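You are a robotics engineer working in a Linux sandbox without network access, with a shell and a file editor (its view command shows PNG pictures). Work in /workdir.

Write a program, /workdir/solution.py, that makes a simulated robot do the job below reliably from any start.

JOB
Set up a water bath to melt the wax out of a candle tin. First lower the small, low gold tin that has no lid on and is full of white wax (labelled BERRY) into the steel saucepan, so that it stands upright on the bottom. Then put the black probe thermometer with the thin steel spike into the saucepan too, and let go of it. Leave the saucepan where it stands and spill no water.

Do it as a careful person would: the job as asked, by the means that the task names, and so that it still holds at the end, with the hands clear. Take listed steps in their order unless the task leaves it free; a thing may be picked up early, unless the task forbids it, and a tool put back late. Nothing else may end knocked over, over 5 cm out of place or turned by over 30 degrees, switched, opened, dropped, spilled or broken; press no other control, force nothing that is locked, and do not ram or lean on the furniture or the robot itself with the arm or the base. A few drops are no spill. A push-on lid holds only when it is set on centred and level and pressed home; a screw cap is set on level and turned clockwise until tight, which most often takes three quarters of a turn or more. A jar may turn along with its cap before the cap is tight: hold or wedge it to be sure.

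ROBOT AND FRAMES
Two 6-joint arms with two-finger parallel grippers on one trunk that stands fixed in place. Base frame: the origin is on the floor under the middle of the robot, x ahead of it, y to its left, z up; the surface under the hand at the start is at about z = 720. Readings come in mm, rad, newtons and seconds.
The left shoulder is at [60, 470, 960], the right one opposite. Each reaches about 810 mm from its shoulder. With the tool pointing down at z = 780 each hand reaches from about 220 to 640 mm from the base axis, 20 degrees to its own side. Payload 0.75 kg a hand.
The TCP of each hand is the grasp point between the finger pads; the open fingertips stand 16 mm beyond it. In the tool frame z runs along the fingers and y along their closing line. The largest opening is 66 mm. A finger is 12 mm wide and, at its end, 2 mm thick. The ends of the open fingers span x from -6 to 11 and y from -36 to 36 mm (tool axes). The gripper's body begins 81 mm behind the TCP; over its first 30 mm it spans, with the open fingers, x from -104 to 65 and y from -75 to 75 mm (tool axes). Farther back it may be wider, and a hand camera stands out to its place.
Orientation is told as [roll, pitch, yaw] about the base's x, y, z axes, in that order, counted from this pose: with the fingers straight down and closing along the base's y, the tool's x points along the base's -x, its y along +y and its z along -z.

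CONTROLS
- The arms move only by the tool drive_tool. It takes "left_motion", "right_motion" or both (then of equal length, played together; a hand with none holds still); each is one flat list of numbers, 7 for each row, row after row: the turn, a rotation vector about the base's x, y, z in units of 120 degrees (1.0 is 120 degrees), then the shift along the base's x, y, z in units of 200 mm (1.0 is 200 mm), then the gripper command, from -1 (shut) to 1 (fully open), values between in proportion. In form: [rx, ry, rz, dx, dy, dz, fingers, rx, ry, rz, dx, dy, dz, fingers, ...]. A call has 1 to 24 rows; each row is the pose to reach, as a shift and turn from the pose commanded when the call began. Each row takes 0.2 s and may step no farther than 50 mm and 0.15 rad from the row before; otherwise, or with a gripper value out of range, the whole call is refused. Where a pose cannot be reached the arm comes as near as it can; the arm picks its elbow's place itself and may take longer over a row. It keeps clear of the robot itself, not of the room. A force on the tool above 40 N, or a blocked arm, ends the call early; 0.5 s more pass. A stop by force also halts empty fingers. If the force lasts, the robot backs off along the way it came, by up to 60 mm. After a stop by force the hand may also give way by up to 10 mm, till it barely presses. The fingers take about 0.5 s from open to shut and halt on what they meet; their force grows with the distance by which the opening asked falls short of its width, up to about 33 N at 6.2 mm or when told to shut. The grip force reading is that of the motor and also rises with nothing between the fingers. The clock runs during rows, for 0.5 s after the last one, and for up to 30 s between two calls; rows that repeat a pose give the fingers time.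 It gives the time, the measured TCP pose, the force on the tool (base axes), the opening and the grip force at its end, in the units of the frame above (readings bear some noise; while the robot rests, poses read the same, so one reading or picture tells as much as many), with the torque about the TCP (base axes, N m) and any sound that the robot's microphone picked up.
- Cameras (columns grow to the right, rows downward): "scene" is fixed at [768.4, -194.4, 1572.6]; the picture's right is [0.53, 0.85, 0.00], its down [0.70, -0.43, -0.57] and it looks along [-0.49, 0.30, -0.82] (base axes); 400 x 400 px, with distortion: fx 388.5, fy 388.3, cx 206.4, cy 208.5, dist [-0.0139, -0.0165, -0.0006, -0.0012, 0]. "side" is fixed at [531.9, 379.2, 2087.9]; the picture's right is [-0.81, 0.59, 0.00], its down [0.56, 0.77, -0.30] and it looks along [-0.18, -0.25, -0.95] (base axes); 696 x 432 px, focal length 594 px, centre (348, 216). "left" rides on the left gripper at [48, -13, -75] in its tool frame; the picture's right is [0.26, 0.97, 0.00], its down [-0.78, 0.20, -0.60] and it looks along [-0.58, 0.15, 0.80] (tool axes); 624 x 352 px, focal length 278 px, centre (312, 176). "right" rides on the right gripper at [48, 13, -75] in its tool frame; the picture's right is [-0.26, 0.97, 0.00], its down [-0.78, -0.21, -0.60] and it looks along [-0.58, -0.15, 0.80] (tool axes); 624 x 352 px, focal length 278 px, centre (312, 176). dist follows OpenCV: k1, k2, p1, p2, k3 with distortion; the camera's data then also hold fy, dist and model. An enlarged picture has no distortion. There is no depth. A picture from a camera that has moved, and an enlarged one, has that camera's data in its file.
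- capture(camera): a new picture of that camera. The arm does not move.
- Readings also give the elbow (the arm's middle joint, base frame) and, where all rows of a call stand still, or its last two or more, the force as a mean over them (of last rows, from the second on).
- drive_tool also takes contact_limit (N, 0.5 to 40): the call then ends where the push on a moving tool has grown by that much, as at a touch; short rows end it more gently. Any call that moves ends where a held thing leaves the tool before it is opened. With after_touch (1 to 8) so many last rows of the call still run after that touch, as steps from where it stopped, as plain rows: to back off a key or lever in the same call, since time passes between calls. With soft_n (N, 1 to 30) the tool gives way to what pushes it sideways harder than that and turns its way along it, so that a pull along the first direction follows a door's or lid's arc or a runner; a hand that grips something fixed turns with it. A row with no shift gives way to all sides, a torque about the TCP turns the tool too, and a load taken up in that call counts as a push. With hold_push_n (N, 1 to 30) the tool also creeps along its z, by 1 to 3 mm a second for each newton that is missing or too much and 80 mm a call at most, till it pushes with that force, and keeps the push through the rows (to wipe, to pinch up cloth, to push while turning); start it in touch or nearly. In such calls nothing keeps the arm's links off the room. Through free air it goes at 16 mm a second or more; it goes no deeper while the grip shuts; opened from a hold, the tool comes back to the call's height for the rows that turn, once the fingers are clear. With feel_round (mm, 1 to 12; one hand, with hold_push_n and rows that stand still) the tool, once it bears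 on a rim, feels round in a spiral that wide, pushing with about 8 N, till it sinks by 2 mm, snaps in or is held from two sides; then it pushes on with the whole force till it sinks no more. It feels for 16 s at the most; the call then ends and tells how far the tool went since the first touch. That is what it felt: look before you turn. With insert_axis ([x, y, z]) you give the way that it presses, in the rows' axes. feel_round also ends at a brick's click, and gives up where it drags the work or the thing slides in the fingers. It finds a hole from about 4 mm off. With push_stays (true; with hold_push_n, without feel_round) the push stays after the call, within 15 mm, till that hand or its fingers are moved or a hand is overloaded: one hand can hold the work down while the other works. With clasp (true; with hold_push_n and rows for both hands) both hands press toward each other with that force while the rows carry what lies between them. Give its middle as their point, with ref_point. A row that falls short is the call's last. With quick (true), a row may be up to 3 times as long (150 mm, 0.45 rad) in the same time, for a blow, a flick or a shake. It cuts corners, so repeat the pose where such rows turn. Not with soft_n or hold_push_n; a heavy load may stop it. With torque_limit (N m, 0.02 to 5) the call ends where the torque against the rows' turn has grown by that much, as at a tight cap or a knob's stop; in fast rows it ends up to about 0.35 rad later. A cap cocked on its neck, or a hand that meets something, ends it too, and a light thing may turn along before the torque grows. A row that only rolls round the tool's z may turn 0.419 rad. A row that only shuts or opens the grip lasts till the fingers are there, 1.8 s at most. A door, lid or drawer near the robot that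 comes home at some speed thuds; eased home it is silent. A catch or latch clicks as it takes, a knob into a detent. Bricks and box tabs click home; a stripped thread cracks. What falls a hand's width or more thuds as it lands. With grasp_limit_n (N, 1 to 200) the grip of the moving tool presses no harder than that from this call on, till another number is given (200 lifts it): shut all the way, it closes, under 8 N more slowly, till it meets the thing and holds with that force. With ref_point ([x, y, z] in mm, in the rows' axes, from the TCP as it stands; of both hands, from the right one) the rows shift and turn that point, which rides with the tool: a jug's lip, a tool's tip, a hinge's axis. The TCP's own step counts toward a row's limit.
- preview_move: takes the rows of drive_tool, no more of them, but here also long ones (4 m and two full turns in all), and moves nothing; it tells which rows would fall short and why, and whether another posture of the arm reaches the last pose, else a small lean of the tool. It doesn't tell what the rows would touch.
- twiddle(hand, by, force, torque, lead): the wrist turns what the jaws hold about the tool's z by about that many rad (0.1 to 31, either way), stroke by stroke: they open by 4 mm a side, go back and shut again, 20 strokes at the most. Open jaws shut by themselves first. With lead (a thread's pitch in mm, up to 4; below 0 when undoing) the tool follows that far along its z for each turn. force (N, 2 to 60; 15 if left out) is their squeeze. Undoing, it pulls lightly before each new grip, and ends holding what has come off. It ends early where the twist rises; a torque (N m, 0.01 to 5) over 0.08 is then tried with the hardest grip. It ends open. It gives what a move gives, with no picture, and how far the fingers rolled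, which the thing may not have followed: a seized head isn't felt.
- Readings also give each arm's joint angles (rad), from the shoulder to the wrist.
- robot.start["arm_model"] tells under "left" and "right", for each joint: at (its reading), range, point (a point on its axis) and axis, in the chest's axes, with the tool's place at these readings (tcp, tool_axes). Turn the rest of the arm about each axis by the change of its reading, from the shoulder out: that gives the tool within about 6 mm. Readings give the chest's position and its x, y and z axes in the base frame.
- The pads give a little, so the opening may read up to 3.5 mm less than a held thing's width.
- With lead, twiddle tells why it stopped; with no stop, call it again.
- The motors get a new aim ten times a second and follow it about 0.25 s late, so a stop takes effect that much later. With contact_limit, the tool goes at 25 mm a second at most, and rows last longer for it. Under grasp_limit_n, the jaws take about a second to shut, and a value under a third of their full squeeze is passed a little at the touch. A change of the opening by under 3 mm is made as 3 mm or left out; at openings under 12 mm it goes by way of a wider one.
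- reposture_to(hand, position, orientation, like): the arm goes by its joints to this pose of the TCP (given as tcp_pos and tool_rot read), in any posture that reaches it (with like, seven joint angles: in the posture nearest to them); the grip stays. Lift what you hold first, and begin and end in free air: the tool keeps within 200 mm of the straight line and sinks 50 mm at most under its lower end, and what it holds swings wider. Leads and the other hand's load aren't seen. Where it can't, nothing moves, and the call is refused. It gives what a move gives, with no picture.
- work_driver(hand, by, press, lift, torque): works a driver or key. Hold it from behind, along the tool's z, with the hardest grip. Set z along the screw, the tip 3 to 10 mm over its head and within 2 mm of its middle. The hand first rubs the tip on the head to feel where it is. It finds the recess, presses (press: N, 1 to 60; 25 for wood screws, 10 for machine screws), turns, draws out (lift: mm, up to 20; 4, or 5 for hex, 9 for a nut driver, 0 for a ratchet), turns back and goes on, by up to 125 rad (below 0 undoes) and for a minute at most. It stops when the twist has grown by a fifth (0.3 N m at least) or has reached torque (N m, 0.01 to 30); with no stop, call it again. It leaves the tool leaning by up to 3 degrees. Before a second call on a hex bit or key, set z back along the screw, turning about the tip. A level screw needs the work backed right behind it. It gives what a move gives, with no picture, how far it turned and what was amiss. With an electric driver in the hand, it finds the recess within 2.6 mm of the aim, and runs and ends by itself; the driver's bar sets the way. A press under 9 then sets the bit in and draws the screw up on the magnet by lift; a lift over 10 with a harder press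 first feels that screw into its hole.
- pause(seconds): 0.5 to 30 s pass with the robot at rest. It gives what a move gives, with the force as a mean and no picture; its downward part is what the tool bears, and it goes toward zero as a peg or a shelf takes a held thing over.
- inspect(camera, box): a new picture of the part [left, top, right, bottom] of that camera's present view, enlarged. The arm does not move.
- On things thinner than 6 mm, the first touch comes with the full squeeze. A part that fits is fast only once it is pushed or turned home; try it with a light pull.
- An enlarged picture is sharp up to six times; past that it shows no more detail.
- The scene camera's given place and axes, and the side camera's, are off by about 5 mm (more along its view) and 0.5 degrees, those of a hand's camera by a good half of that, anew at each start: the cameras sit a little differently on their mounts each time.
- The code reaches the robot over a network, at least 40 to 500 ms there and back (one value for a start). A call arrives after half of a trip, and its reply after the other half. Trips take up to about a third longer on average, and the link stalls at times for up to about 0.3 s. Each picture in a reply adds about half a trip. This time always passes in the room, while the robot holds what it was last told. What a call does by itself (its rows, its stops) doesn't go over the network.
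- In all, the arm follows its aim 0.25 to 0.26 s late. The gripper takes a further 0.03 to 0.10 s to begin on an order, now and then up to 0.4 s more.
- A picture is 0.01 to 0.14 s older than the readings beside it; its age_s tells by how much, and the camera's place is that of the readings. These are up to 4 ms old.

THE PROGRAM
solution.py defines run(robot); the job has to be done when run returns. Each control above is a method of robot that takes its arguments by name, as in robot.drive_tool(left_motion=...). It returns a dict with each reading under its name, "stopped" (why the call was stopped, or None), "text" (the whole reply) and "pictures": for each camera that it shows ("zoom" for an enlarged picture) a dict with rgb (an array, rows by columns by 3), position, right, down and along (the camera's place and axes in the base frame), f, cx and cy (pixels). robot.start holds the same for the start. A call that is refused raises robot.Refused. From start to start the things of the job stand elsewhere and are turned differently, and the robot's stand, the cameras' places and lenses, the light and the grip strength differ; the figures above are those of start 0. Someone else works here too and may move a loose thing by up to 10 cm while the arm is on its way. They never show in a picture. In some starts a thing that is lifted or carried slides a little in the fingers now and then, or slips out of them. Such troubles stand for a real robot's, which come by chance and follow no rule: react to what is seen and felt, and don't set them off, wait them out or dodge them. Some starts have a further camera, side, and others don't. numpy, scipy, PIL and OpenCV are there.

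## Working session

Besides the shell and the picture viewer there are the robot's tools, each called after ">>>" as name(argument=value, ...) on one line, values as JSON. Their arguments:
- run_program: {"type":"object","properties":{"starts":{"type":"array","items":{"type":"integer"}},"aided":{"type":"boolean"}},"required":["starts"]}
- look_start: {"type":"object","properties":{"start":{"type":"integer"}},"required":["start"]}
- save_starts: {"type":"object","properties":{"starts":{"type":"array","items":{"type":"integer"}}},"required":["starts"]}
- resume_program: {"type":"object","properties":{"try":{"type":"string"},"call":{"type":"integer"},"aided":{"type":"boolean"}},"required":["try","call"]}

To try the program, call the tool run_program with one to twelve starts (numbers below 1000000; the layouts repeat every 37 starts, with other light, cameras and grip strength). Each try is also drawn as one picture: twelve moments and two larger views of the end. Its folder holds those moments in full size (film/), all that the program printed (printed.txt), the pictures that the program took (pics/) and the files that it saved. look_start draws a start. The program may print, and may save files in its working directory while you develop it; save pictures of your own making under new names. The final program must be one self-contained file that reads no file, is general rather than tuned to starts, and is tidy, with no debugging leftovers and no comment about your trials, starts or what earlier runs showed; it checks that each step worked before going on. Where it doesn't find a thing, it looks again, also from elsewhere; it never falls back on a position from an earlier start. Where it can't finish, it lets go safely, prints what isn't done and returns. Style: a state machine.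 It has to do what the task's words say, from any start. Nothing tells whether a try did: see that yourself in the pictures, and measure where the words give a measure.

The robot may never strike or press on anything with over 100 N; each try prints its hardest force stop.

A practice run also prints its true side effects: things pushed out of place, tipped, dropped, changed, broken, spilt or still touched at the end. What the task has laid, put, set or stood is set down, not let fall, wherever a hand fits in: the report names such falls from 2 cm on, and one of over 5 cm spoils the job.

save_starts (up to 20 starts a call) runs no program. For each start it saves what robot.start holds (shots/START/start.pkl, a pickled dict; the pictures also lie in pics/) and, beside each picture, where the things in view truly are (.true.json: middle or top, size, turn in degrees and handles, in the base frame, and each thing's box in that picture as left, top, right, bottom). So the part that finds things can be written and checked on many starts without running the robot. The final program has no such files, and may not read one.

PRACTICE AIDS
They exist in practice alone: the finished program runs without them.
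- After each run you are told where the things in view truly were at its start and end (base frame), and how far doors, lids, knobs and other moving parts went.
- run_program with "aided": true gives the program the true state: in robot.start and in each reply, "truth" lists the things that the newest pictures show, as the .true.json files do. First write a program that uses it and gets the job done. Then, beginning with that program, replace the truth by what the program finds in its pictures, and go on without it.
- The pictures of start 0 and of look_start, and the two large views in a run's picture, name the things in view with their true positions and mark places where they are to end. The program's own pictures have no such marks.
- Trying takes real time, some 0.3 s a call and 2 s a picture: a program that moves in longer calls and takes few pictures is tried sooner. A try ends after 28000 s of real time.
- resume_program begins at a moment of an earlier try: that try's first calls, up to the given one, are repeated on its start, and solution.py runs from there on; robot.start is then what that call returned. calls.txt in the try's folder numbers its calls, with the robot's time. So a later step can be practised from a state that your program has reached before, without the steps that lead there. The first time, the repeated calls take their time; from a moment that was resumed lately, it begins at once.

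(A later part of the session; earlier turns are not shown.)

```bash
cd /workdir && cat src/e_job.py src/z_dev.py mk.sh lg.sh res.py; ls; ls runs
```

```text
# ---------------------------------------------------------------- the job

CROSSING_HEIGHT = TABLE + 165    # of the TCP, clear of the pan and the stand
GRIPPED_OPENING = {Tin: (48.0, 62.0), Probe: (12.0, 26.0)}
LOOK_HEIGHTS = {Tin: (110, 72, 40, 3), Probe: (110, 65, 32, 8)}


class Job:
    """The state machine. Each state is a method that returns the next one, or None at the end."""

    def __init__(self, robot):
        self.robot, self.readings = robot, dict(robot.start)
        self.arms = [Arm(robot, name, self.readings) for name in ("left", "right")]
        self.fixed_cameras = [name for name in ("scene", "side") if name in robot.start["pictures"]]
        self.world = World()
        self.where = self.world.where
        self.to_do = [Tin, Probe]
        self.carry = None
        self.pan_seen_by = None
        self.plans_left = 20

    @property
    def thing(self):
        return self.to_do[0]

    @property
    def arm(self):
        return self.carry.arm

    def run(self):
        state = self.survey
        while state:
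            state = state()

    # ---- seeing

    def fixed_view(self, camera):
        reply = self.robot.capture(camera=camera)
        self.readings.update(reply)
        return View(reply["pictures"][camera], hidden=[solid for arm in self.arms for solid in arm.solids()])

    def find_with_fixed(self, camera, view, thing):
        """Rough places in the whole view, each tested in an enlarged picture."""
        height, width = view.channels.shape[:2]
        for rough in thing.candidates(view, MAP_MIDDLE, 330, 4):
            outline = view.project(rough.points(drum(thing.size, 2 * thing.middle)))
            box = np.clip([outline.min(0), outline.max(0)], 0, [width, height]).astype(int)
            if np.min(box[1] - box[0]) < 16:
                continue
            zoom = View(self.robot.inspect(camera=camera, box=box.ravel().tolist())["pictures"]["zoom"])
            fit = locate(zoom, thing, rough.at, 20, thing.spread(0, 0), 1)
            if fit:
                return Pan.with_handle(view, fit.pose) if thing is Pan else fit.pose
        return None

    def find_with_hand(self, arm, view, thing, near, learn=True):
        """The thing as this hand's camera sees it near the given pose, or None."""
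        spread = thing.spread(10, arm.skew_doubt if learn else 0)
        fit = best_fit(view, thing, [near], spread) if thing is not Pan else None
        if fit is None or fit.support < 0.8:
            fit = locate(view, thing, near.at, 110, spread)
        if fit is None:
            return None
        pose = fit.pose
        if learn and fit.seen > 0.5:
            error = np.cross(UP, pose.axes[:, 2])
            if thing is Probe:
                error = pose.axes[:, 1] * (error @ pose.axes[:, 1])
            pose = arm.learn_tilt(pose, error)
        pose = thing.levelled(pose)
        return pose if thing is Probe else Pose(pose.at, near.axes)

    def holding(self):
        low, high = GRIPPED_OPENING[self.thing]
        return low < self.arm.opening < high

    def check_hold(self):
        """See how the thing now sits in the fingers; the view with the thing blanked out, or None if it is gone."""
        view = self.arm.look()
        if not self.holding():
            return None
        held = self.arm.tool @ self.carry.hold.inverse()
        if self.thing is Tin:
            fit = best_fit(view, Tin, [held], [4, 4, 4, 0.06, 0.06, 0])
        else:
            fit = best_fit(view, ProbeAloft, [held], [4, 1.5, 3, 0.05, 0.08, 0.02])
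        if fit:
            held = fit.pose
            self.carry.hold = held.inverse() @ self.arm.tool
        for solid in self.thing.solids(3.0):
            view.hide(held.points(solid))
        return view

    # ---- moving

    def park(self, arm):
        if arm.miss(arm.rest)[0] > 40:
            arm.travel(arm.rest, CROSSING_HEIGHT, 30)

    def back_off(self, distance):
        tool = self.arm.tool
        self.arm.move(tool.shifted(-distance * tool.axes[:, 2]), step=15)

    # ---- states

    def survey(self):
        """Find whatever is not known, with the fixed cameras."""
        views = []
        for camera in self.fixed_cameras:
            views.append(self.fixed_view(camera))
            for thing in [Pan] + self.to_do:
                if thing not in self.where:
                    pose = self.find_with_fixed(camera, views[-1], thing)
                    if pose:
                        self.where[thing] = pose
        if any(thing not in self.where for thing in [Pan] + self.to_do):
            return self.give_up
        if self.world.room is None:
            self.world.map_table(views)
        return self.plan

    def plan(self):
        self.plans_left -= 1
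        self.carry = self.world.plan(self.thing, self.arms)
        if self.carry is None or self.plans_left < 0:
            return self.give_up
        for arm in self.arms:
            if arm is not self.arm:
                self.park(arm)
        if self.carry.into_pan and self.pan_seen_by is not self.arm:
            return self.view_pan
        return self.approach

    def look_into_pan(self, arm, yaw):
        """Look at the pan from above; the view, or None if the pan is not there."""
        pan = self.where[Pan]
        arm.travel(arm.vantage(pan.at + PAN_RIM * UP, 95, yaw), CROSSING_HEIGHT, 6)
        view = arm.look()
        pose = self.find_with_hand(arm, view, Pan, pan)
        if pose is None:
            return None
        self.where[Pan], self.pan_seen_by = pose, arm
        return view

    def view_pan(self):
        """The hand that is to fill the pan sees it first, while nothing in the fingers hides it."""
        tool = self.carry.place @ self.carry.hold
        if self.look_into_pan(self.arm, lean_and_yaw(tool.axes)[1]) is None:
            del self.where[Pan]
            return self.survey
        return self.plan

    def approach(self):
        """Come down on the thing in stages, looking at each, till the open fingers stand around it."""
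        arm, carry, thing = self.arm, self.carry, self.thing
        arm.asked_opening = APPROACH_OPENING[thing]
        heights = LOOK_HEIGHTS[thing]
        for height, within in zip(heights, (8, 5, 2.5, 2.5)):
            goal = carry.source @ carry.hold
            goal = goal.shifted(-height * goal.axes[:, 2])
            if height == heights[0]:
                arm.travel(goal.shifted(25 * goal.axes[:, 0]), CROSSING_HEIGHT, within)
            else:
                arm.descend(goal, within)
            if height == heights[-1]:
                arm.sink(arm.tool.at[2] - (carry.source @ carry.hold).at[2])
            seen = self.find_with_hand(arm, arm.look(), thing, carry.source, learn=height in heights[1:3])
            if seen is None:
                self.back_off(100 - height)
                del self.where[thing]
                return self.survey
            moved = np.linalg.norm((seen.at - carry.source.at)[:2])
            self.where[thing] = carry.source = seen
            if moved > (35 if height == heights[0] else 8 if height == heights[-1] else 20):
                self.back_off(100 - height)
                return self.plan
        return self.grasp

    def grasp(self):
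        arm, carry = self.arm, self.carry
        arm.fingers(0.0)
        if self.holding():
            hold = carry.source.inverse() @ arm.tool
            carry.hold = Pose(hold.at - hold.axes[:, 1] * ((hold.at - carry.hold.at) @ hold.axes[:, 1]), hold.axes)
            arm.move(arm.tool.shifted(40 * UP), step=15)
            if self.check_hold():
                return self.bring
        return self.lost

    def lost(self):
        self.arm.fingers(APPROACH_OPENING[self.thing])
        self.park(self.arm)
        self.where.pop(self.thing, None)
        return self.survey

    def bring(self):
        arm, carry, thing = self.arm, self.carry, self.thing
        if carry.into_pan:
            carry.place = self.world.best_place(arm, thing, *self.world.places_in_pan(thing), carry.hold)
            if carry.place is None:
                return self.give_up
            rise = PAN_RIM + 15
        else:
            carry.place = Pose(np.append(carry.place.at[:2], carry.source.at[2]), carry.place.axes)
            rise = 45
        arm.travel((carry.place @ carry.hold).shifted(rise * UP), CROSSING_HEIGHT, 8)
        view = self.check_hold()
        if view is None:
            return self.lost
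        if carry.into_pan:
            best_fit(view, Pan, [self.where[Pan]], Pan.spread(4, DEG))
        return self.set_down

    def set_down(self):
        arm, carry = self.arm, self.carry
        arm.descend((carry.place @ carry.hold).shifted(10 * UP), 2.5)
        self.check_hold()
        arm.sink(arm.tool.at[2] - (carry.place @ carry.hold).at[2] + 15)
        return self.release

    def release(self):
        arm, carry, thing = self.arm, self.carry, self.thing
        self.where[thing] = arm.tool @ carry.hold.inverse()
        arm.look()
        arm.fingers(RELEASE_OPENING[thing])
        arm.look()
        self.back_off(70)
        if not carry.into_pan:
            self.where[thing] = thing.levelled(self.where[thing])
            seen = self.find_with_hand(arm, arm.look(), thing, self.where[thing], learn=False)
            if seen is None:
                return self.lost
            self.where[thing] = seen
            return self.plan
        return self.check_pan

    def check_pan(self):
        arm = self.arm
        arm.asked_opening = FULL_OPENING
        view = self.look_into_pan(arm, lean_and_yaw(arm.tool.axes)[1])
        if view:
            fit = best_fit(view, Tin, [self.where[Tin]], Tin.spread(5, 0.03)) or locate(view, Tin, self.where[Pan].at + PAN_FLOOR * UP, 60, Tin.spread(5, 0.03))
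            if fit:
                self.where[Tin] = Tin.levelled(fit.pose)
            if self.thing is Probe:
                best_fit(view, ProbeAloft, [self.where[Probe]], [8, 8, 5, 0.3, 0.06, 0.1])
        self.to_do.pop(0)
        return self.plan if self.to_do else self.finish

    def finish(self):
        for arm in self.arms:
            self.park(arm)
        print("Done: the tin and the thermometer are in the saucepan.")

    def give_up(self):
        print("Not done:", ", ".join(thing.name for thing in self.to_do))


def run(robot):
    Job(robot).run()


# ---- dev hook
import pickle, time, traceback
np.set_printoptions(precision=1, suppress=True, linewidth=170)
_log = open("log.txt", "w"); _n = [0]; _job = [None]; _views = []; _moves = []
def L(*a): print(*a, file=_log, flush=True)
_init = View.__init__
def _vi(self, picture, camera=None, hidden=()):
    _init(self, picture, camera, hidden); self.rgb = picture["rgb"]; _n[0] += 1; self.n = _n[0]
    _views.append(({k: v for k, v in picture.items()}, self.camera.at, self.camera.axes, [np.array(h) for h in hidden]))
    self.im = np.ascontiguousarray(np.asarray(self.rgb)[:, :, ::-1]).copy(); cv2.imwrite("o%03d.jpg" % self.n, self.im)
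View.__init__ = _vi
_bf = best_fit; _fe = fit_edges; _all = []; _calls = []
def fit_edges(*a):
    f = _fe(*a); _all.append(f); return f
def best_fit(view, thing, starts, spread, *a, **k):
    _all.clear(); starts = list(starts); f = _bf(view, thing, starts, spread, *a, **k)
    g = f or max(_all, key=lambda x: x.support)
    _calls.append((view.n, thing.__name__, [(s.at, s.axes) for s in starts], list(spread), (g.pose.at, g.pose.axes), bool(f)))
    m = thing.edges(g.pose.local(view.camera.at))
    for u in view.project(g.pose.points(m[:, :3])):
        if np.all(np.abs(u) < 5000): cv2.circle(view.im, tuple(np.round(u * 16).astype(int)), 14, (0, 255, 0) if f else (0, 0, 255), -1, cv2.LINE_AA, 4)
    cv2.imwrite("o%03d.jpg" % view.n, view.im)
    L("  fit o%03d %s %s sup %.2f seen %.2f" % (view.n, thing.name[:5], "ok" if f else "NO", g.support, g.seen), g.pose.at, "d", g.pose.at - starts[0].at, "n", g.pose.axes[:2, 2] / DEG, "yaw %.0f" % (g.pose.yaw / DEG))
    return f
_dr = Arm.drive
def _drive(self, shifts, turns, *a, **k):
    r0 = {k: v for k, v in self.readings.items() if k.startswith(self.name)}; t0 = self.tool; ok = _dr(self, shifts, turns, *a, **k); t1 = self.tool; r = self.readings
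    L("    %s t%.0f cmd" % (self.name[0], r["t"]), np.array(shifts[-1]), np.array(turns[-1]) / DEG, "got", t1.at - t0.at, turn_of(t1.axes @ t0.axes.T) / DEG, "at", t1.at, "F", np.round(r[self.name + "_force"]).astype(int), "op %.1f" % self.opening, r["stopped"] or "")
    _moves.append((self.name, np.array(shifts), np.array(turns), r0, {k: v for k, v in r.items() if k.startswith(self.name)}, r['stopped']))
    return ok
Arm.drive = _drive
def _run(self):
    _job[0] = self; state = self.survey; seq = []
    while state:
        c = self.carry
        L("== %s t%.0f" % (state.__name__, self.readings["t"]), *([c.arm.name, self.to_do and self.thing.name, "cost %.1f" % c.cost, "src", c.source.at, "hold", c.hold.at, turn_of(c.hold.axes @ TOOL_DOWN) / DEG, "place", c.place.at, "%.0f" % (c.place.yaw / DEG), "skew", c.arm.skew / DEG] if c else []))
        seq.append(state.__name__); state = state()
    odd = [s for s in seq if s not in ("survey", "plan", "view_pan", "approach", "grasp", "bring", "set_down", "release", "check_pan", "finish")]
    print("t%.0f" % self.readings["t"], "surveys", seq.count("survey"), "approaches", seq.count("approach"), "grasps", seq.count("grasp"), *odd)
Job.run = _run
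_main = run
def run(robot):
    try: _main(robot)
    except Exception: L(traceback.format_exc()); raise
    finally: pickle.dump({"views": _views, "calls": _calls, "moves": _moves, "model": robot.start["arm_model"]}, open("views.pkl", "wb"))
#!/bin/bash
cd /workdir; if [ "$1" = final ]; then cat src/[a-y]_*.py > solution.py; else cat src/[a-z]_*.py > solution.py; fi; python3 -m py_compile solution.py && wc -l solution.py
#!/bin/bash
sed 's/  */ /g; s/\[ /[/g; s/\. / /g; s/\.\]/]/g; s/ \]/]/g' /workdir/runs/$1/log.txt | cut -c1-175
import sys,glob,re
# brief digest of a batch of runs
for d in sorted(glob.glob('/workdir/runs/%s_start*'%sys.argv[1]),key=lambda x:int(x.split('start')[-1])):
    L=open(d+'/log.txt').read().split('\n'); out=[]
    for l in L:
        if l.startswith('=='):
            w=l.split(); out.append({'survey':'S','plan':'','view_pan':'V','approach':' A'+(w[3][0]+w[4][0] if len(w)>4 else ''),'grasp':'G','bring':'B','set_down':'D','release':'R','check_pan':'C','finish':' F'}.get(w[1],' <'+w[1]+'>'))
        elif re.search(r'op [\d.]+ \S',l): out.append(' !'+re.split(r'op [\d.]+ ',l)[1][:28]+'! ')
    print(d.split('start')[-1],''.join(out),'|',open(d+'/printed.txt').read().strip().replace('\n',' ')[:70] if 'Done' not in open(d+'/printed.txt').read() else '')
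__pycache__
dev.py
devlib.py
e1.py
e2.py
lg.sh
lib0.py
mk.sh
mont.py
p0.py
pics
res.py
runs
shots
solution.py
src
start0
t1.py
t2.py
t3.py
t4.py
t5.py
t6.py
t7.py
t8.py
t9.py
tools_list.py
u1.py
u10.py
u11.py
u2.py
u3.py
u4.py
u5.py
u6.py
u7.py
u8.py
u9.py
v
003_start0
004_start10
004_start18
005_start0
005_start12
005_start14
005_start2
005_start24
005_start4
005_start5
005_start7
006_start0
007_start1
007_start2
007_start3
007_start4
007_start5
007_start6
```

```bash
cd /workdir && python3 res.py 007; ./lg.sh 007_start5 | grep -n "== lost" ; ./lg.sh 007_start4 | grep -n "== lost"; n=$(./lg.sh 007_start5 | grep -n "== lost" | cut -d: -f1); ./lg.sh 007_start5 | sed -n "$((n-16)),$((n+14))p"; echo ------; n=$(./lg.sh 007_start4 | grep -n "== lost" | cut -d: -f1); ./lg.sh 007_start4 | sed -n "$((n-16)),$((n+14))p"
```

```text
1 S ArcS ArcGBDRV AlcGBDRC ArtGBDR AltGBDRC F | 
2 S ArcGBDRV AlcGBDRC ArtGBDR AltGBDRC F | 
3 S ArcGBDRV AlcGBDRC ArtGBDR AltGBDRC F | 
4 S ArcGBDRV AlcGBDRC ArtGBDR AltGB !stopped in row 4 (left hand)!  <lost>S ArtGBDR AltGBDRC F | 
5 S ArcGBDRV AlcGBDRC Art ArtGBDR AltG <lost>S AltGBDRC F | 
6 S ArcGBDRV AlcGBDRC ArtGBDR AltGBDRC F | 
181:== lost t150 left thermometer cost 1.2 src [294.9 -29.5 719.9] hold [0.2 1 20.8] [-5 -7 -0.4] place [364 112 788.5] 60 skew [2.9 -0.7 0.1]
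165:== lost t186 left thermometer cost 1.9 src [368.9 -72.4 718.9] hold [-1.9 1.1 21.1] [-5.7 -24.1 -0.2] place [351.1 119.7 787.7] 0 skew [-0.9 2.4 0]
 l t138 cmd [2.5 -5.8 0.8] [-0.9 -0.3 -0.2] got [3.3 -7.1 -0.4] [-1.1 -0.3 -0.1] at [291.1 -20.9 798.6] F [-10 20 2] op 50.0 
 fit o043 therm ok sup 0.97 seen 0.85 [295.2 -28.2 719.6] d [-0.9 -2.4 1] n [-1.1 -3.8] yaw 0
 l t140 cmd [0.4 -4.3 -27.1] [0.2 -1.1 0.2] got [2.4 -2.6 -26.2] [0.4 -0.6 0.2] at [293.5 -23.5 772.4] F [-8 19 4] op 50.0 
 l t140 cmd [-2.1 -1.6 -0.1] [-0.2 -0.5 0] got [-0.9 -4 0] [-0.6 -1 -0] at [292.6 -27.5 772.4] F [0 2 4] op 50.0 
 l t141 cmd [-1.2 2.4 -0.4] [0.4 0.5 0] got [-0.6 0.4 -0.6] [0.1 0.2 0.2] at [292 -27.1 771.8] F [4 -8 4] op 50.0 
 fit o044 therm ok sup 0.98 seen 0.95 [294.5 -28.1 719.8] d [0.9 0.7 0.3] n [-0.2 -4] yaw 1
 l t142 cmd [3 -0.1 -23.8] [0.3 0 0] got [-0.4 3.6 -23.9] [1 0.5 0] at [291.6 -23.5 747.9] F [-9 19 6] op 50.0 
 l t143 cmd [3.4 -3.7 0.7] [-0.6 -0.5 0.1] got [2.7 -3.8 -0.1] [-0.4 -0.4 -0.2] at [294.3 -27.3 747.8] F [-9 19 6] op 50.0 
 l t144 cmd [-0 -0 -3] [0 0 0] got [0.5 -0.4 -1.1] [-0.2 -0.1 -0] at [294.8 -27.7 746.7] F [-7 14 6] op 50.0 
 l t145 cmd [-0 -0 -3] [0 0 0] got [0.1 -0.7 -3] [-0.1 -0.1 -0] at [294.9 -28.4 743.7] F [-6 11 6] op 50.0 
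 l t146 cmd [-0 -0 -3] [0 0 0] got [-0.1 0.7 -2.9] [0.1 0.1 0] at [294.8 -27.7 740.8] F [-8 14 7] op 50.2 
 fit o045 therm ok sup 0.96 seen 0.97 [294.9 -28.8 719.9] d [0.6 -0 0.2] n [0 -3.6] yaw 1
== grasp t146 left thermometer cost 1.2 src [294.9 -29.5 719.9] hold [1.7 0.9 20.4] [-5 -7 -0.3] place [364 112 788.5] 60 skew [2.9 -0.7 0.1]
 l t147 cmd [0 0 0] [0 0 0] got [0.3 0 -0.2] [-0 0.1 0.1] at [295.1 -27.7 740.6] F [-7 12 7] op 20.2 
 l t148 cmd [0 0 40] [0 0 0] got [-3.1 6.6 13.4] [2.2 1 0.1] at [292 -21.1 754] F [4 -9 -9] op 20.2 
 l t150 cmd [3.1 -6.6 26.6] [-2.2 -1 -0] got [4.2 -9.4 29.6] [-2.8 -1.2 -0.2] at [296.2 -30.5 783.6] F [4 -11 -8] op 10.6 
== lost t150 left thermometer cost 1.2 src [294.9 -29.5 719.9] hold [0.2 1 20.8] [-5 -7 -0.4] place [364 112 788.5] 60 skew [2.9 -0.7 0.1]
 l t151 cmd [0 0 0] [0 0 0] got [0.4 -0.1 1.2] [-0.2 -0 -0] at [296.6 -30.6 784.8] F [6 -13 -7] op 49.7 
 l t152 cmd [0 0 100.2] [0 0 0] got [1.1 -1.3 96.2] [0.4 -0.1 0.2] at [297.7 -31.9 881] F [-1 3 -8] op 49.7 
 l t156 cmd [2.3 502 149.2] [3.1 5.1 -0.5] got [4.2 491.2 169.7] [2.4 8 -0.5] at [301.9 459.3 1050.7] F [0 0 -9] op 49.7 
 l t157 cmd [-1.9 10.8 -20.5] [3 -0.7 0.1] got [0 12.9 -14.1] [2.6 -1 0.1] at [301.9 472.2 1036.6] F [12 0 6] op 49.7 
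== survey t157 left thermometer cost 1.2 src [294.9 -29.5 719.9] hold [0.2 1 20.8] [-5 -7 -0.4] place [364 112 788.5] 60 skew [2.9 -0.7 0.1]
 fit o048 therm ok sup 0.85 seen 1.00 [293.8 -48.7 720] d [-0.2 -2.7 0] n [-0 1.7] yaw 0
== plan t157 left thermometer cost 1.2 src [294.9 -29.5 719.9] hold [0.2 1 20.8] [-5 -7 -0.4] place [364 112 788.5] 60 skew [2.9 -0.7 0.1]
== approach t157 left thermometer cost 1.2 src [293.8 -48.7 720] hold [0.4 0.9 21.2] [-5 -14 -0.6] place [364 112 788.5] 60 skew [2.9 -0.7 0.1]
 l t163 cmd [-58.4 -510.6 -151.6] [-2 -11.3 0.1] got [-60.3 -503.7 -153.8] [-3.2 -14.6 -0.1] at [241.6 -31.5 882.8] F [-6 21 -1] op 49.7 
 l t164 cmd [1.9 -6.9 -41.4] [-1.3 1 -0.3] got [1.3 -12.5 -36.1] [-1.8 0.5 -0.8] at [242.9 -44 846.7] F [1 -4 6] op 49.7 
 fit o050 therm NO sup 0.13 seen 1.00 [287.2 -44.9 719] d [-6.7 3.8 -1] n [-0 1.8] yaw 1
 fit o050 therm ok sup 0.91 seen 1.00 [301.3 -26.2 715.5] d [1.5 -1.5 -4.5] n [0 -2.9] yaw 2
 l t166 cmd [43 23.4 -47.2] [0.4 0.5 1.6] got [43.2 23.8 -46.2] [0.5 0.8 1.7] at [286.1 -20.2 800.5] F [2 -5 6] op 49.7 
 fit o051 therm ok sup 0.96 seen 0.88 [301.2 -29.9 716.9] d [-0.1 -3.2 1.4] n [-1.1 -1.6] yaw 2
------
 fit o041 therm ok sup 0.90 seen 0.96 [367.5 -71.6 717.5] d [0.9 -0.6 0.4] n [-0.1 -0.5] yaw -13
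 l t171 cmd [7.9 -5.2 -22] [-0.1 -0.3 0.1] got [6.5 -4.4 -21.8] [0.1 -0.4 0.3] at [362.8 -68.5 746.8] F [-10 20 8] op 50.1 
 l t172 cmd [-0 -0 -3] [0 0 0] got [0.4 -0.5 -3.4] [0.1 -0 0] at [363.2 -69 743.4] F [-10 20 7] op 50.1 
 l t173 cmd [-0 -0 -3] [0 0 0] got [0.6 -0.5 -1.9] [-0.1 -0 0.1] at [363.8 -69.5 741.5] F [-8 15 6] op 50.1 
 l t174 cmd [-0 -0 -2.4] [0 0 0] got [0.6 -0.5 0.2] [-0.2 -0.1 -0] at [364.4 -70 741.7] F [-8 15 9] op 50.1 
 l t175 cmd [-0 -0 -2.6] [0 0 0] got [0.1 -0.2 0] [0 -0 0.1] at [364.5 -70.2 741.7] F [-12 22 12] op 50.4 
 l t176 cmd [0 0 2.1] [0 0 0] got [0.1 -0.2 0] [-0.1 -0.1 0.1] at [364.6 -70.4 741.7] F [-4 7 9] op 50.4 
 fit o042 therm ok sup 0.91 seen 0.99 [368.9 -72.4 718.9] d [1.4 -0.7 1.4] n [-0.1 -0.4] yaw -13
== grasp t176 left thermometer cost 1.9 src [368.9 -72.4 718.9] hold [-0.9 0.9 21.6] [-4.9 -21 -0.9] place [351.1 119.7 787.7] 0 skew [-0.9 2.4 0]
 l t179 cmd [0 0 0] [0 0 0] got [1.4 -0.6 -0.2] [-0.2 -0.2 -0.3] at [366 -71 741.5] F [0 1 6] op 20.2 
 l t180 cmd [0 0 40] [0 0 0] got [-2.9 5.6 11.4] [1.8 0.9 0.1] at [363.1 -65.4 752.9] F [11 -24 -11] op 20.2 
 l t181 cmd [2.9 -5.6 28.6] [-1.8 -0.9 -0.1] got [2.5 -4.4 25.5] [-1.2 -0.8 -0.4] at [365.6 -69.8 778.4] F [5 -11 -9] op 20.2 
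 fit o043 therm ok sup 0.96 seen 0.98 [366.3 -70.6 757.3] d [-2.1 0.7 1.5] n [2.4 -1.9] yaw -13
== bring t181 left thermometer cost 1.9 src [368.9 -72.4 718.9] hold [-1.9 1.1 21.1] [-5.7 -24.1 -0.2] place [351.1 119.7 787.7] 0 skew [-0.9 2.4 0]
 l t184 cmd [0 0 106.6] [0 0 0] got [2 -4.9 103.7] [0 0.1 0.1] at [367.6 -74.7 882.1] F [-1 1 -9] op 20.2 
 l t186 cmd [-7.9 195.5 26.8] [1.8 26.6 12.8] got [-3.4 103.9 28.4] [-0.6 14.4 8] at [364.2 29.2 910.5] F [-1 3 -2] op 0.0 stopped in row 4 (left hand): the held thing left th
== lost t186 left thermometer cost 1.9 src [368.9 -72.4 718.9] hold [-1.9 1.1 21.1] [-5.7 -24.1 -0.2] place [351.1 119.7 787.7] 0 skew [-0.9 2.4 0]
 l t188 cmd [0 0 0] [0 0 0] got [-0.3 -0.3 0.1] [-0.1 0.1 -0] at [363.9 28.9 910.6] F [-2 1 0] op 49.8 
 l t192 cmd [-63.9 441.2 119.4] [9.9 6.5 4.8] got [-62.5 436 121.2] [6.7 7.6 4] at [301.4 464.9 1031.8] F [2 -2 -10] op 49.8 
== survey t192 left thermometer cost 1.9 src [368.9 -72.4 718.9] hold [-1.9 1.1 21.1] [-5.7 -24.1 -0.2] place [351.1 119.7 787.7] 0 skew [-0.9 2.4 0]
 fit o046 therm ok sup 0.92 seen 1.00 [466.2 -54.4 720] d [0.2 1.6 0] n [-0.6 -6.2] yaw -6
== plan t192 left thermometer cost 1.9 src [368.9 -72.4 718.9] hold [-1.9 1.1 21.1] [-5.7 -24.1 -0.2] place [351.1 119.7 787.7] 0 skew [-0.9 2.4 0]
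== approach t192 right thermometer cost 5.5 src [466.2 -54.4 720] hold [1.7 -0.9 20.4] [5 -7 0.3] place [360 -60 720] -15 skew [-1.8 2.8 -0]
 r t199 cmd [128.8 410.3 -150] [6.1 -4.2 -5.7] got [127.4 406.5 -154.1] [3.7 -6.5 -5.8] at [427.5 -64.8 880.9] F [-14 -17 -1] op 50.1 
 r t200 cmd [1.4 3.8 -34.8] [0.7 -0.2 0.2] got [2.8 5.9 -29.4] [0.9 -0.6 0.4] at [430.3 -58.9 851.5] F [3 3 6] op 50.1 
 fit o048 therm ok sup 0.88 seen 1.00 [465.4 -52.6 721.3] d [-0.9 1.7 1.3] n [-0.2 -1.7] yaw -10
 r t203 cmd [27.8 0.6 -45.5] [-0.2 0.6 -4.4] got [23.4 -0.7 -50.9] [-0.5 0.8 -3.9] at [453.7 -59.6 800.6] F [-15 -16 2] op 50.1 
 r t204 cmd [5 1.6 0.8] [0.3 -0.3 -0.5] got [4.5 2.8 0] [0.2 -0.4 -0.6] at [458.2 -56.8 800.6] F [-17 -16 2] op 50.1 
 fit o049 therm ok sup 0.95 seen 0.81 [464.4 -49.4 720.8] d [-1 3.5 -0.5] n [-2.7 -1.3] yaw -10
 r t206 cmd [0 4.4 -27.9] [-0.4 -2.3 -0] got [5.6 4.5 -23] [0.1 -2.6 -0.5] at [463.8 -52.3 777.6] F [2 1 6] op 50.1 
 r t207 cmd [-5.6 -0.1 -4.9] [-0.5 0.3 0.6] got [-5.3 -0.1 -5.6] [-0.4 0 0.7] at [458.5 -52.4 772] F [0 -2 3] op 50.1 
```

```bash
cd /workdir && ls runs/007_start4 | grep -v '^o0'; cat runs/007_start4/printed.txt; sed -n 1,5p runs/007_start4/calls.txt; grep -n "left th" runs/007_start4/calls.txt | cut -c1-400; ls runs/007_start4/film
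```

```text
calls.txt
film
film.png
log.txt
pics
printed.txt
solution.py
views.pkl
Done: the tin and the thermometer are in the saucepan.
t300 surveys 2 approaches 6 grasps 6 lost
1 0.3 s capture
2 0.8 s inspect
3 1.3 s inspect
4 2.9 s inspect
5 3.8 s capture
00_0s.png
01_18s.png
02_34s.png
03_60s.png
04_79s.png
05_102s.png
06_124s.png
07_153s.png
08_181s.png
09_214s.png
10_252s.png
11_300s.png
```

```bash
cd /workdir && for s in 1 2 3 4 5 6; do echo "#### $s"; ./lg.sh 007_start$s | awk '/== bring/{b=$0; buf=""} {buf=buf"\n"$0} /== check_pan/{print buf; buf=""}' | grep -v "^$" | cut -c1-150 | grep -E "fit|== (bring|release)"; done
```

```text
#### 1
== bring t83 left candle tin cost 0.8 src [293.8 8.2 720.9] hold [3.2 -0.2 24.9] [0.9 5.4 0.1] place [424.5 255.9 725.6] 30 skew [0.3 2.5 0]
 fit o032 candl ok sup 0.91 seen 0.72 [431.9 288.3 825.3] d [-0.1 -0.2 0.4] n [0.9 0.8] yaw -60
 fit o032 sauce ok sup 0.78 seen 0.38 [449.5 265.6 719.8] d [4.2 -2.3 0.1] n [-1.6 1] yaw 178
 fit o033 candl ok sup 0.96 seen 0.72 [433 289.4 731.2] d [0.5 -0.5 -0.9] n [-0.6 -0.4] yaw -60
== release t98 left candle tin cost 0.8 src [293.8 8.2 720.9] hold [2.7 -0.4 25.4] [1.3 6.2 0.1] place [433.3 288.7 725.6] -60 skew [0.3 2.5 0]
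== bring t184 left thermometer cost 1.1 src [313.5 -30.6 722.4] hold [0.5 -0.4 18.9] [0.7 -8.6 0.4] place [426.6 221.3 790.3] 45 skew [-0.5 3.3 -0]
 fit o052 therm ok sup 0.73 seen 0.95 [499.6 295.5 893.7] d [-0.3 0.4 -0.2] n [-19.2 -20.5] yaw -136
 fit o052 sauce ok sup 0.63 seen 0.37 [443.1 259.8 724.4] d [-8.5 -9.1 1.9] n [0.3 2] yaw 178
 fit o053 therm NO sup 0.63 seen 0.95 [498.2 295.8 797.6] d [-0.5 0.4 -0.1] n [-18.7 -20.9] yaw -136
== release t201 left thermometer cost 1.1 src [313.5 -30.6 722.4] hold [0.4 -0.3 19] [1.8 -8.6 0.6] place [499.2 293.8 790.3] -135 skew [-0.5 3.3 -0]
#### 2
== bring t70 left candle tin cost 2.3 src [303.6 -34.4 719.3] hold [3.5 0.3 25.5] [-0.8 4.9 -0.2] place [378.3 163.5 724.8] -60 skew [-1 -1.3 0]
 fit o024 candl ok sup 0.91 seen 0.73 [376.9 167.2 829.1] d [-0.2 -0.3 0.2] n [2.8 0.5] yaw -60
 fit o024 sauce ok sup 0.96 seen 0.41 [388.5 135.4 720.6] d [-1.8 -7.3 1.8] n [-0.2 1.4] yaw -152
 fit o025 candl ok sup 0.97 seen 0.73 [378.3 163 729] d [0.6 -0.6 -1] n [-0.8 -0.3] yaw -60
== release t84 left candle tin cost 2.3 src [303.6 -34.4 719.3] hold [2.5 -0.2 26.3] [0.6 4.9 -0.1] place [378.3 163.5 724.8] -60 skew [-1 -1.3 0]
== bring t172 left thermometer cost 2.1 src [285.5 -97.9 717.4] hold [-1.5 -0.9 19.1] [4.2 -22.5 0.2] place [437.5 162.6 788.1] -135 skew [0.6 -0.5 0]
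 fit o044 therm ok sup 0.80 seen 0.96 [437.4 165.5 890.2] d [0.3 0.2 -0.4] n [-21.3 -18.6] yaw -135
 fit o044 sauce ok sup 0.89 seen 0.32 [390.1 142 717.5] d [0.1 4.4 -2.8] n [0.5 2.5] yaw -152
 fit o045 therm NO sup 0.61 seen 0.96 [438.4 162 792.8] d [0.8 -0.8 0.1] n [-21.2 -18.3] yaw -134
== release t186 left thermometer cost 2.1 src [285.5 -97.9 717.4] hold [-1.5 -0.1 19.7] [1.7 -22.8 0.1] place [437.5 162.6 788.1] -135 skew [0.6 -0.5 
#### 3
== bring t70 left candle tin cost 0.8 src [302 25.2 718.9] hold [4.9 -0.3 25.6] [0.7 5.3 -0] place [390.3 333.5 723.7] 0 skew [-0.3 -2.1 0]
 fit o025 candl ok sup 0.90 seen 0.76 [400.5 354 824.1] d [-0.3 -0.3 0.5] n [0.9 1.1] yaw -60
 fit o025 sauce ok sup 0.77 seen 0.41 [421.1 334.3 720.1] d [6.9 0.8 2.4] n [-2.3 0.6] yaw -128
 fit o026 candl ok sup 0.96 seen 0.74 [403.7 354 731.2] d [0.6 -0.5 -1] n [-1 0.1] yaw -60
== release t85 left candle tin cost 0.8 src [302 25.2 718.9] hold [4.4 -0.4 26] [1.3 6.3 -0] place [402.3 354.3 723.7] -60 skew [-0.3 -2.1 0]
== bring t166 left thermometer cost 1.6 src [323 7 719.5] hold [1.6 0.4 19.2] [-2.7 -8.1 0.5] place [465.1 361.4 787.9] -135 skew [-1.5 -0.5 0.1]
 fit o045 therm ok sup 0.96 seen 0.98 [372.1 310.4 890.9] d [-0.2 0.1 0.5] n [27.7 6.7] yaw 15
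 fit o045 sauce ok sup 0.67 seen 0.37 [415.8 329.1 719.5] d [-1.6 -7.3 -0.6] n [1.1 0.7] yaw -128
 fit o046 therm ok sup 0.74 seen 0.98 [373.6 309 798.3] d [-0.1 0.7 -0.1] n [27.1 6.1] yaw 16
== release t183 left thermometer cost 1.6 src [323 7 719.5] hold [1.7 0.1 19] [-4.4 -8.4 -0.1] place [372 307.7 787.9] 15 skew [-1.5 -0.5 0.1]
#### 4
== bring t74 left candle tin cost 1.2 src [321.7 -31.8 717.8] hold [1.9 0.1 25.1] [-0.6 4.1 -0.2] place [391.1 156.6 726.2] -60 skew [2.2 1.6 0]
 fit o024 candl ok sup 0.97 seen 0.73 [402 160.7 827.4] d [-0.3 -0.1 0.4] n [2.7 -0.9] yaw -90
 fit o024 sauce ok sup 0.93 seen 0.42 [405.4 135.8 718.2] d [2.3 -0.1 -2] n [-0.8 1.1] yaw -10
 fit o025 candl ok sup 1.00 seen 0.74 [404.9 159.7 735.8] d [0.1 -0.8 -0.9] n [0.1 0.9] yaw -90
== release t92 left candle tin cost 1.2 src [321.7 -31.8 717.8] hold [1 -0.7 25.6] [2 4.1 -0.2] place [403.1 159.9 726.2] -90 skew [2.2 1.6 0]
== bring t270 left thermometer cost 1.7 src [368.9 -72.9 718.5] hold [-0.8 1.8 21.3] [-8.2 -24.7 0.9] place [351.1 119.7 787.7] 0 skew [-1.3 2.7 0.1]
 fit o063 therm ok sup 0.84 seen 0.98 [351.7 120.7 896.1] d [-0.2 0.1 0.3] n [27.9 0.7] yaw -0
 fit o063 sauce ok sup 0.83 seen 0.44 [395.8 134.2 719.3] d [-6.5 -1.5 -0.6] n [1 -0.6] yaw -10
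 fit o064 therm NO sup 0.65 seen 0.98 [350.6 120.9 795.9] d [0.1 0.9 -0.1] n [27.8 -2.6] yaw 1
== release t287 left thermometer cost 1.7 src [368.9 -72.9 718.5] hold [-0.5 1.7 21.1] [-8.5 -24.9 0.8] place [351.1 119.7 787.7] 0 skew [-1.3 2.7 0.1
#### 5
== bring t55 left candle tin cost 1.8 src [271.7 -36.5 722.7] hold [4.5 0.7 25.8] [-3 5.5 0.2] place [352.5 180.1 724.7] -45 skew [3.8 -2 0]
 fit o024 candl ok sup 0.85 seen 0.71 [349 179.2 823.4] d [-0.4 -0.5 -1.5] n [1.9 2.1] yaw -45
 fit o024 sauce ok sup 0.88 seen 0.45 [377.6 160.6 722.8] d [4.3 -7.5 4.1] n [-1.8 1.6] yaw 94
 fit o025 candl ok sup 0.95 seen 0.71 [352.6 180 732.1] d [0.3 -0.2 -0.5] n [-0.8 -0.3] yaw -45
== release t68 left candle tin cost 1.8 src [271.7 -36.5 722.7] hold [4.3 0.2 27.8] [-0.8 6.1 0.3] place [352.5 180.1 724.7] -45 skew [3.8 -2 0]
== bring t178 left thermometer cost 1.2 src [302.2 -31.7 717.9] hold [0.1 1.2 20.7] [-6.1 -15.5 -1] place [364 112 788.5] 60 skew [1.8 -0.3 0.1]
 fit o055 therm ok sup 0.91 seen 0.98 [350.2 117.6 898] d [0 -0.2 0.3] n [19.4 20.9] yaw 45
 fit o055 sauce ok sup 0.99 seen 0.41 [369.6 159.7 722.7] d [-6.2 -4.7 2] n [1.7 -0.4] yaw 94
 fit o056 therm ok sup 0.74 seen 0.98 [349.6 117 793.6] d [-0.3 0.6 -0.9] n [19.7 19.3] yaw 44
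== release t190 left thermometer cost 1.2 src [302.2 -31.7 717.9] hold [-0.1 0.5 21.2] [-5.3 -15.4 -0.6] place [350.8 116.8 788.5] 45 skew [1.8 -0.3 0
#### 6
== bring t56 left candle tin cost 1.6 src [252.8 -5 720] hold [3.4 -0.1 25] [0.5 0.9 0.1] place [386.7 106.9 727.5] 0 skew [2 -1.9 0]
 fit o024 candl ok sup 0.97 seen 0.71 [412.3 130.3 833.5] d [0.2 -0.5 -0.2] n [-1 0.5] yaw -90
 fit o024 sauce ok sup 0.97 seen 0.34 [412.7 107.4 719.4] d [2.1 0.5 -2.1] n [-1.3 1.9] yaw 166
 fit o025 candl ok sup 0.97 seen 0.72 [409.8 130.5 735.8] d [0 -0.4 -0.4] n [-0.3 0.2] yaw -90
== release t69 left candle tin cost 1.6 src [252.8 -5 720] hold [2.7 -0.2 25.6] [0.2 1.4 0.1] place [410.7 130.9 727.5] -90 skew [2 -1.9 0]
== bring t139 left thermometer cost 1.8 src [297.8 -18.9 717.7] hold [0.9 1.7 19.8] [-8.2 -16 -0.6] place [366.3 79.3 787.4] 15 skew [-0.2 -0.5 0.1]
 fit o044 therm ok sup 0.96 seen 0.91 [364.9 77.8 896.6] d [-0.1 0.2 -0] n [26.9 7.1] yaw 17
 fit o044 sauce ok sup 0.92 seen 0.38 [403.2 105.8 720] d [-8.5 -2.2 0.3] n [1.1 -0.2] yaw 166
 fit o045 therm ok sup 0.75 seen 0.90 [366.4 79.9 794.5] d [-0.3 1 0.2] n [28 5.1] yaw 16
== release t150 left thermometer cost 1.8 src [297.8 -18.9 717.7] hold [1 1.5 19.6] [-11.2 -16 -0.8] place [366.3 79.3 787.4] 15 skew [-0.2 -0.5 0.1]
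```

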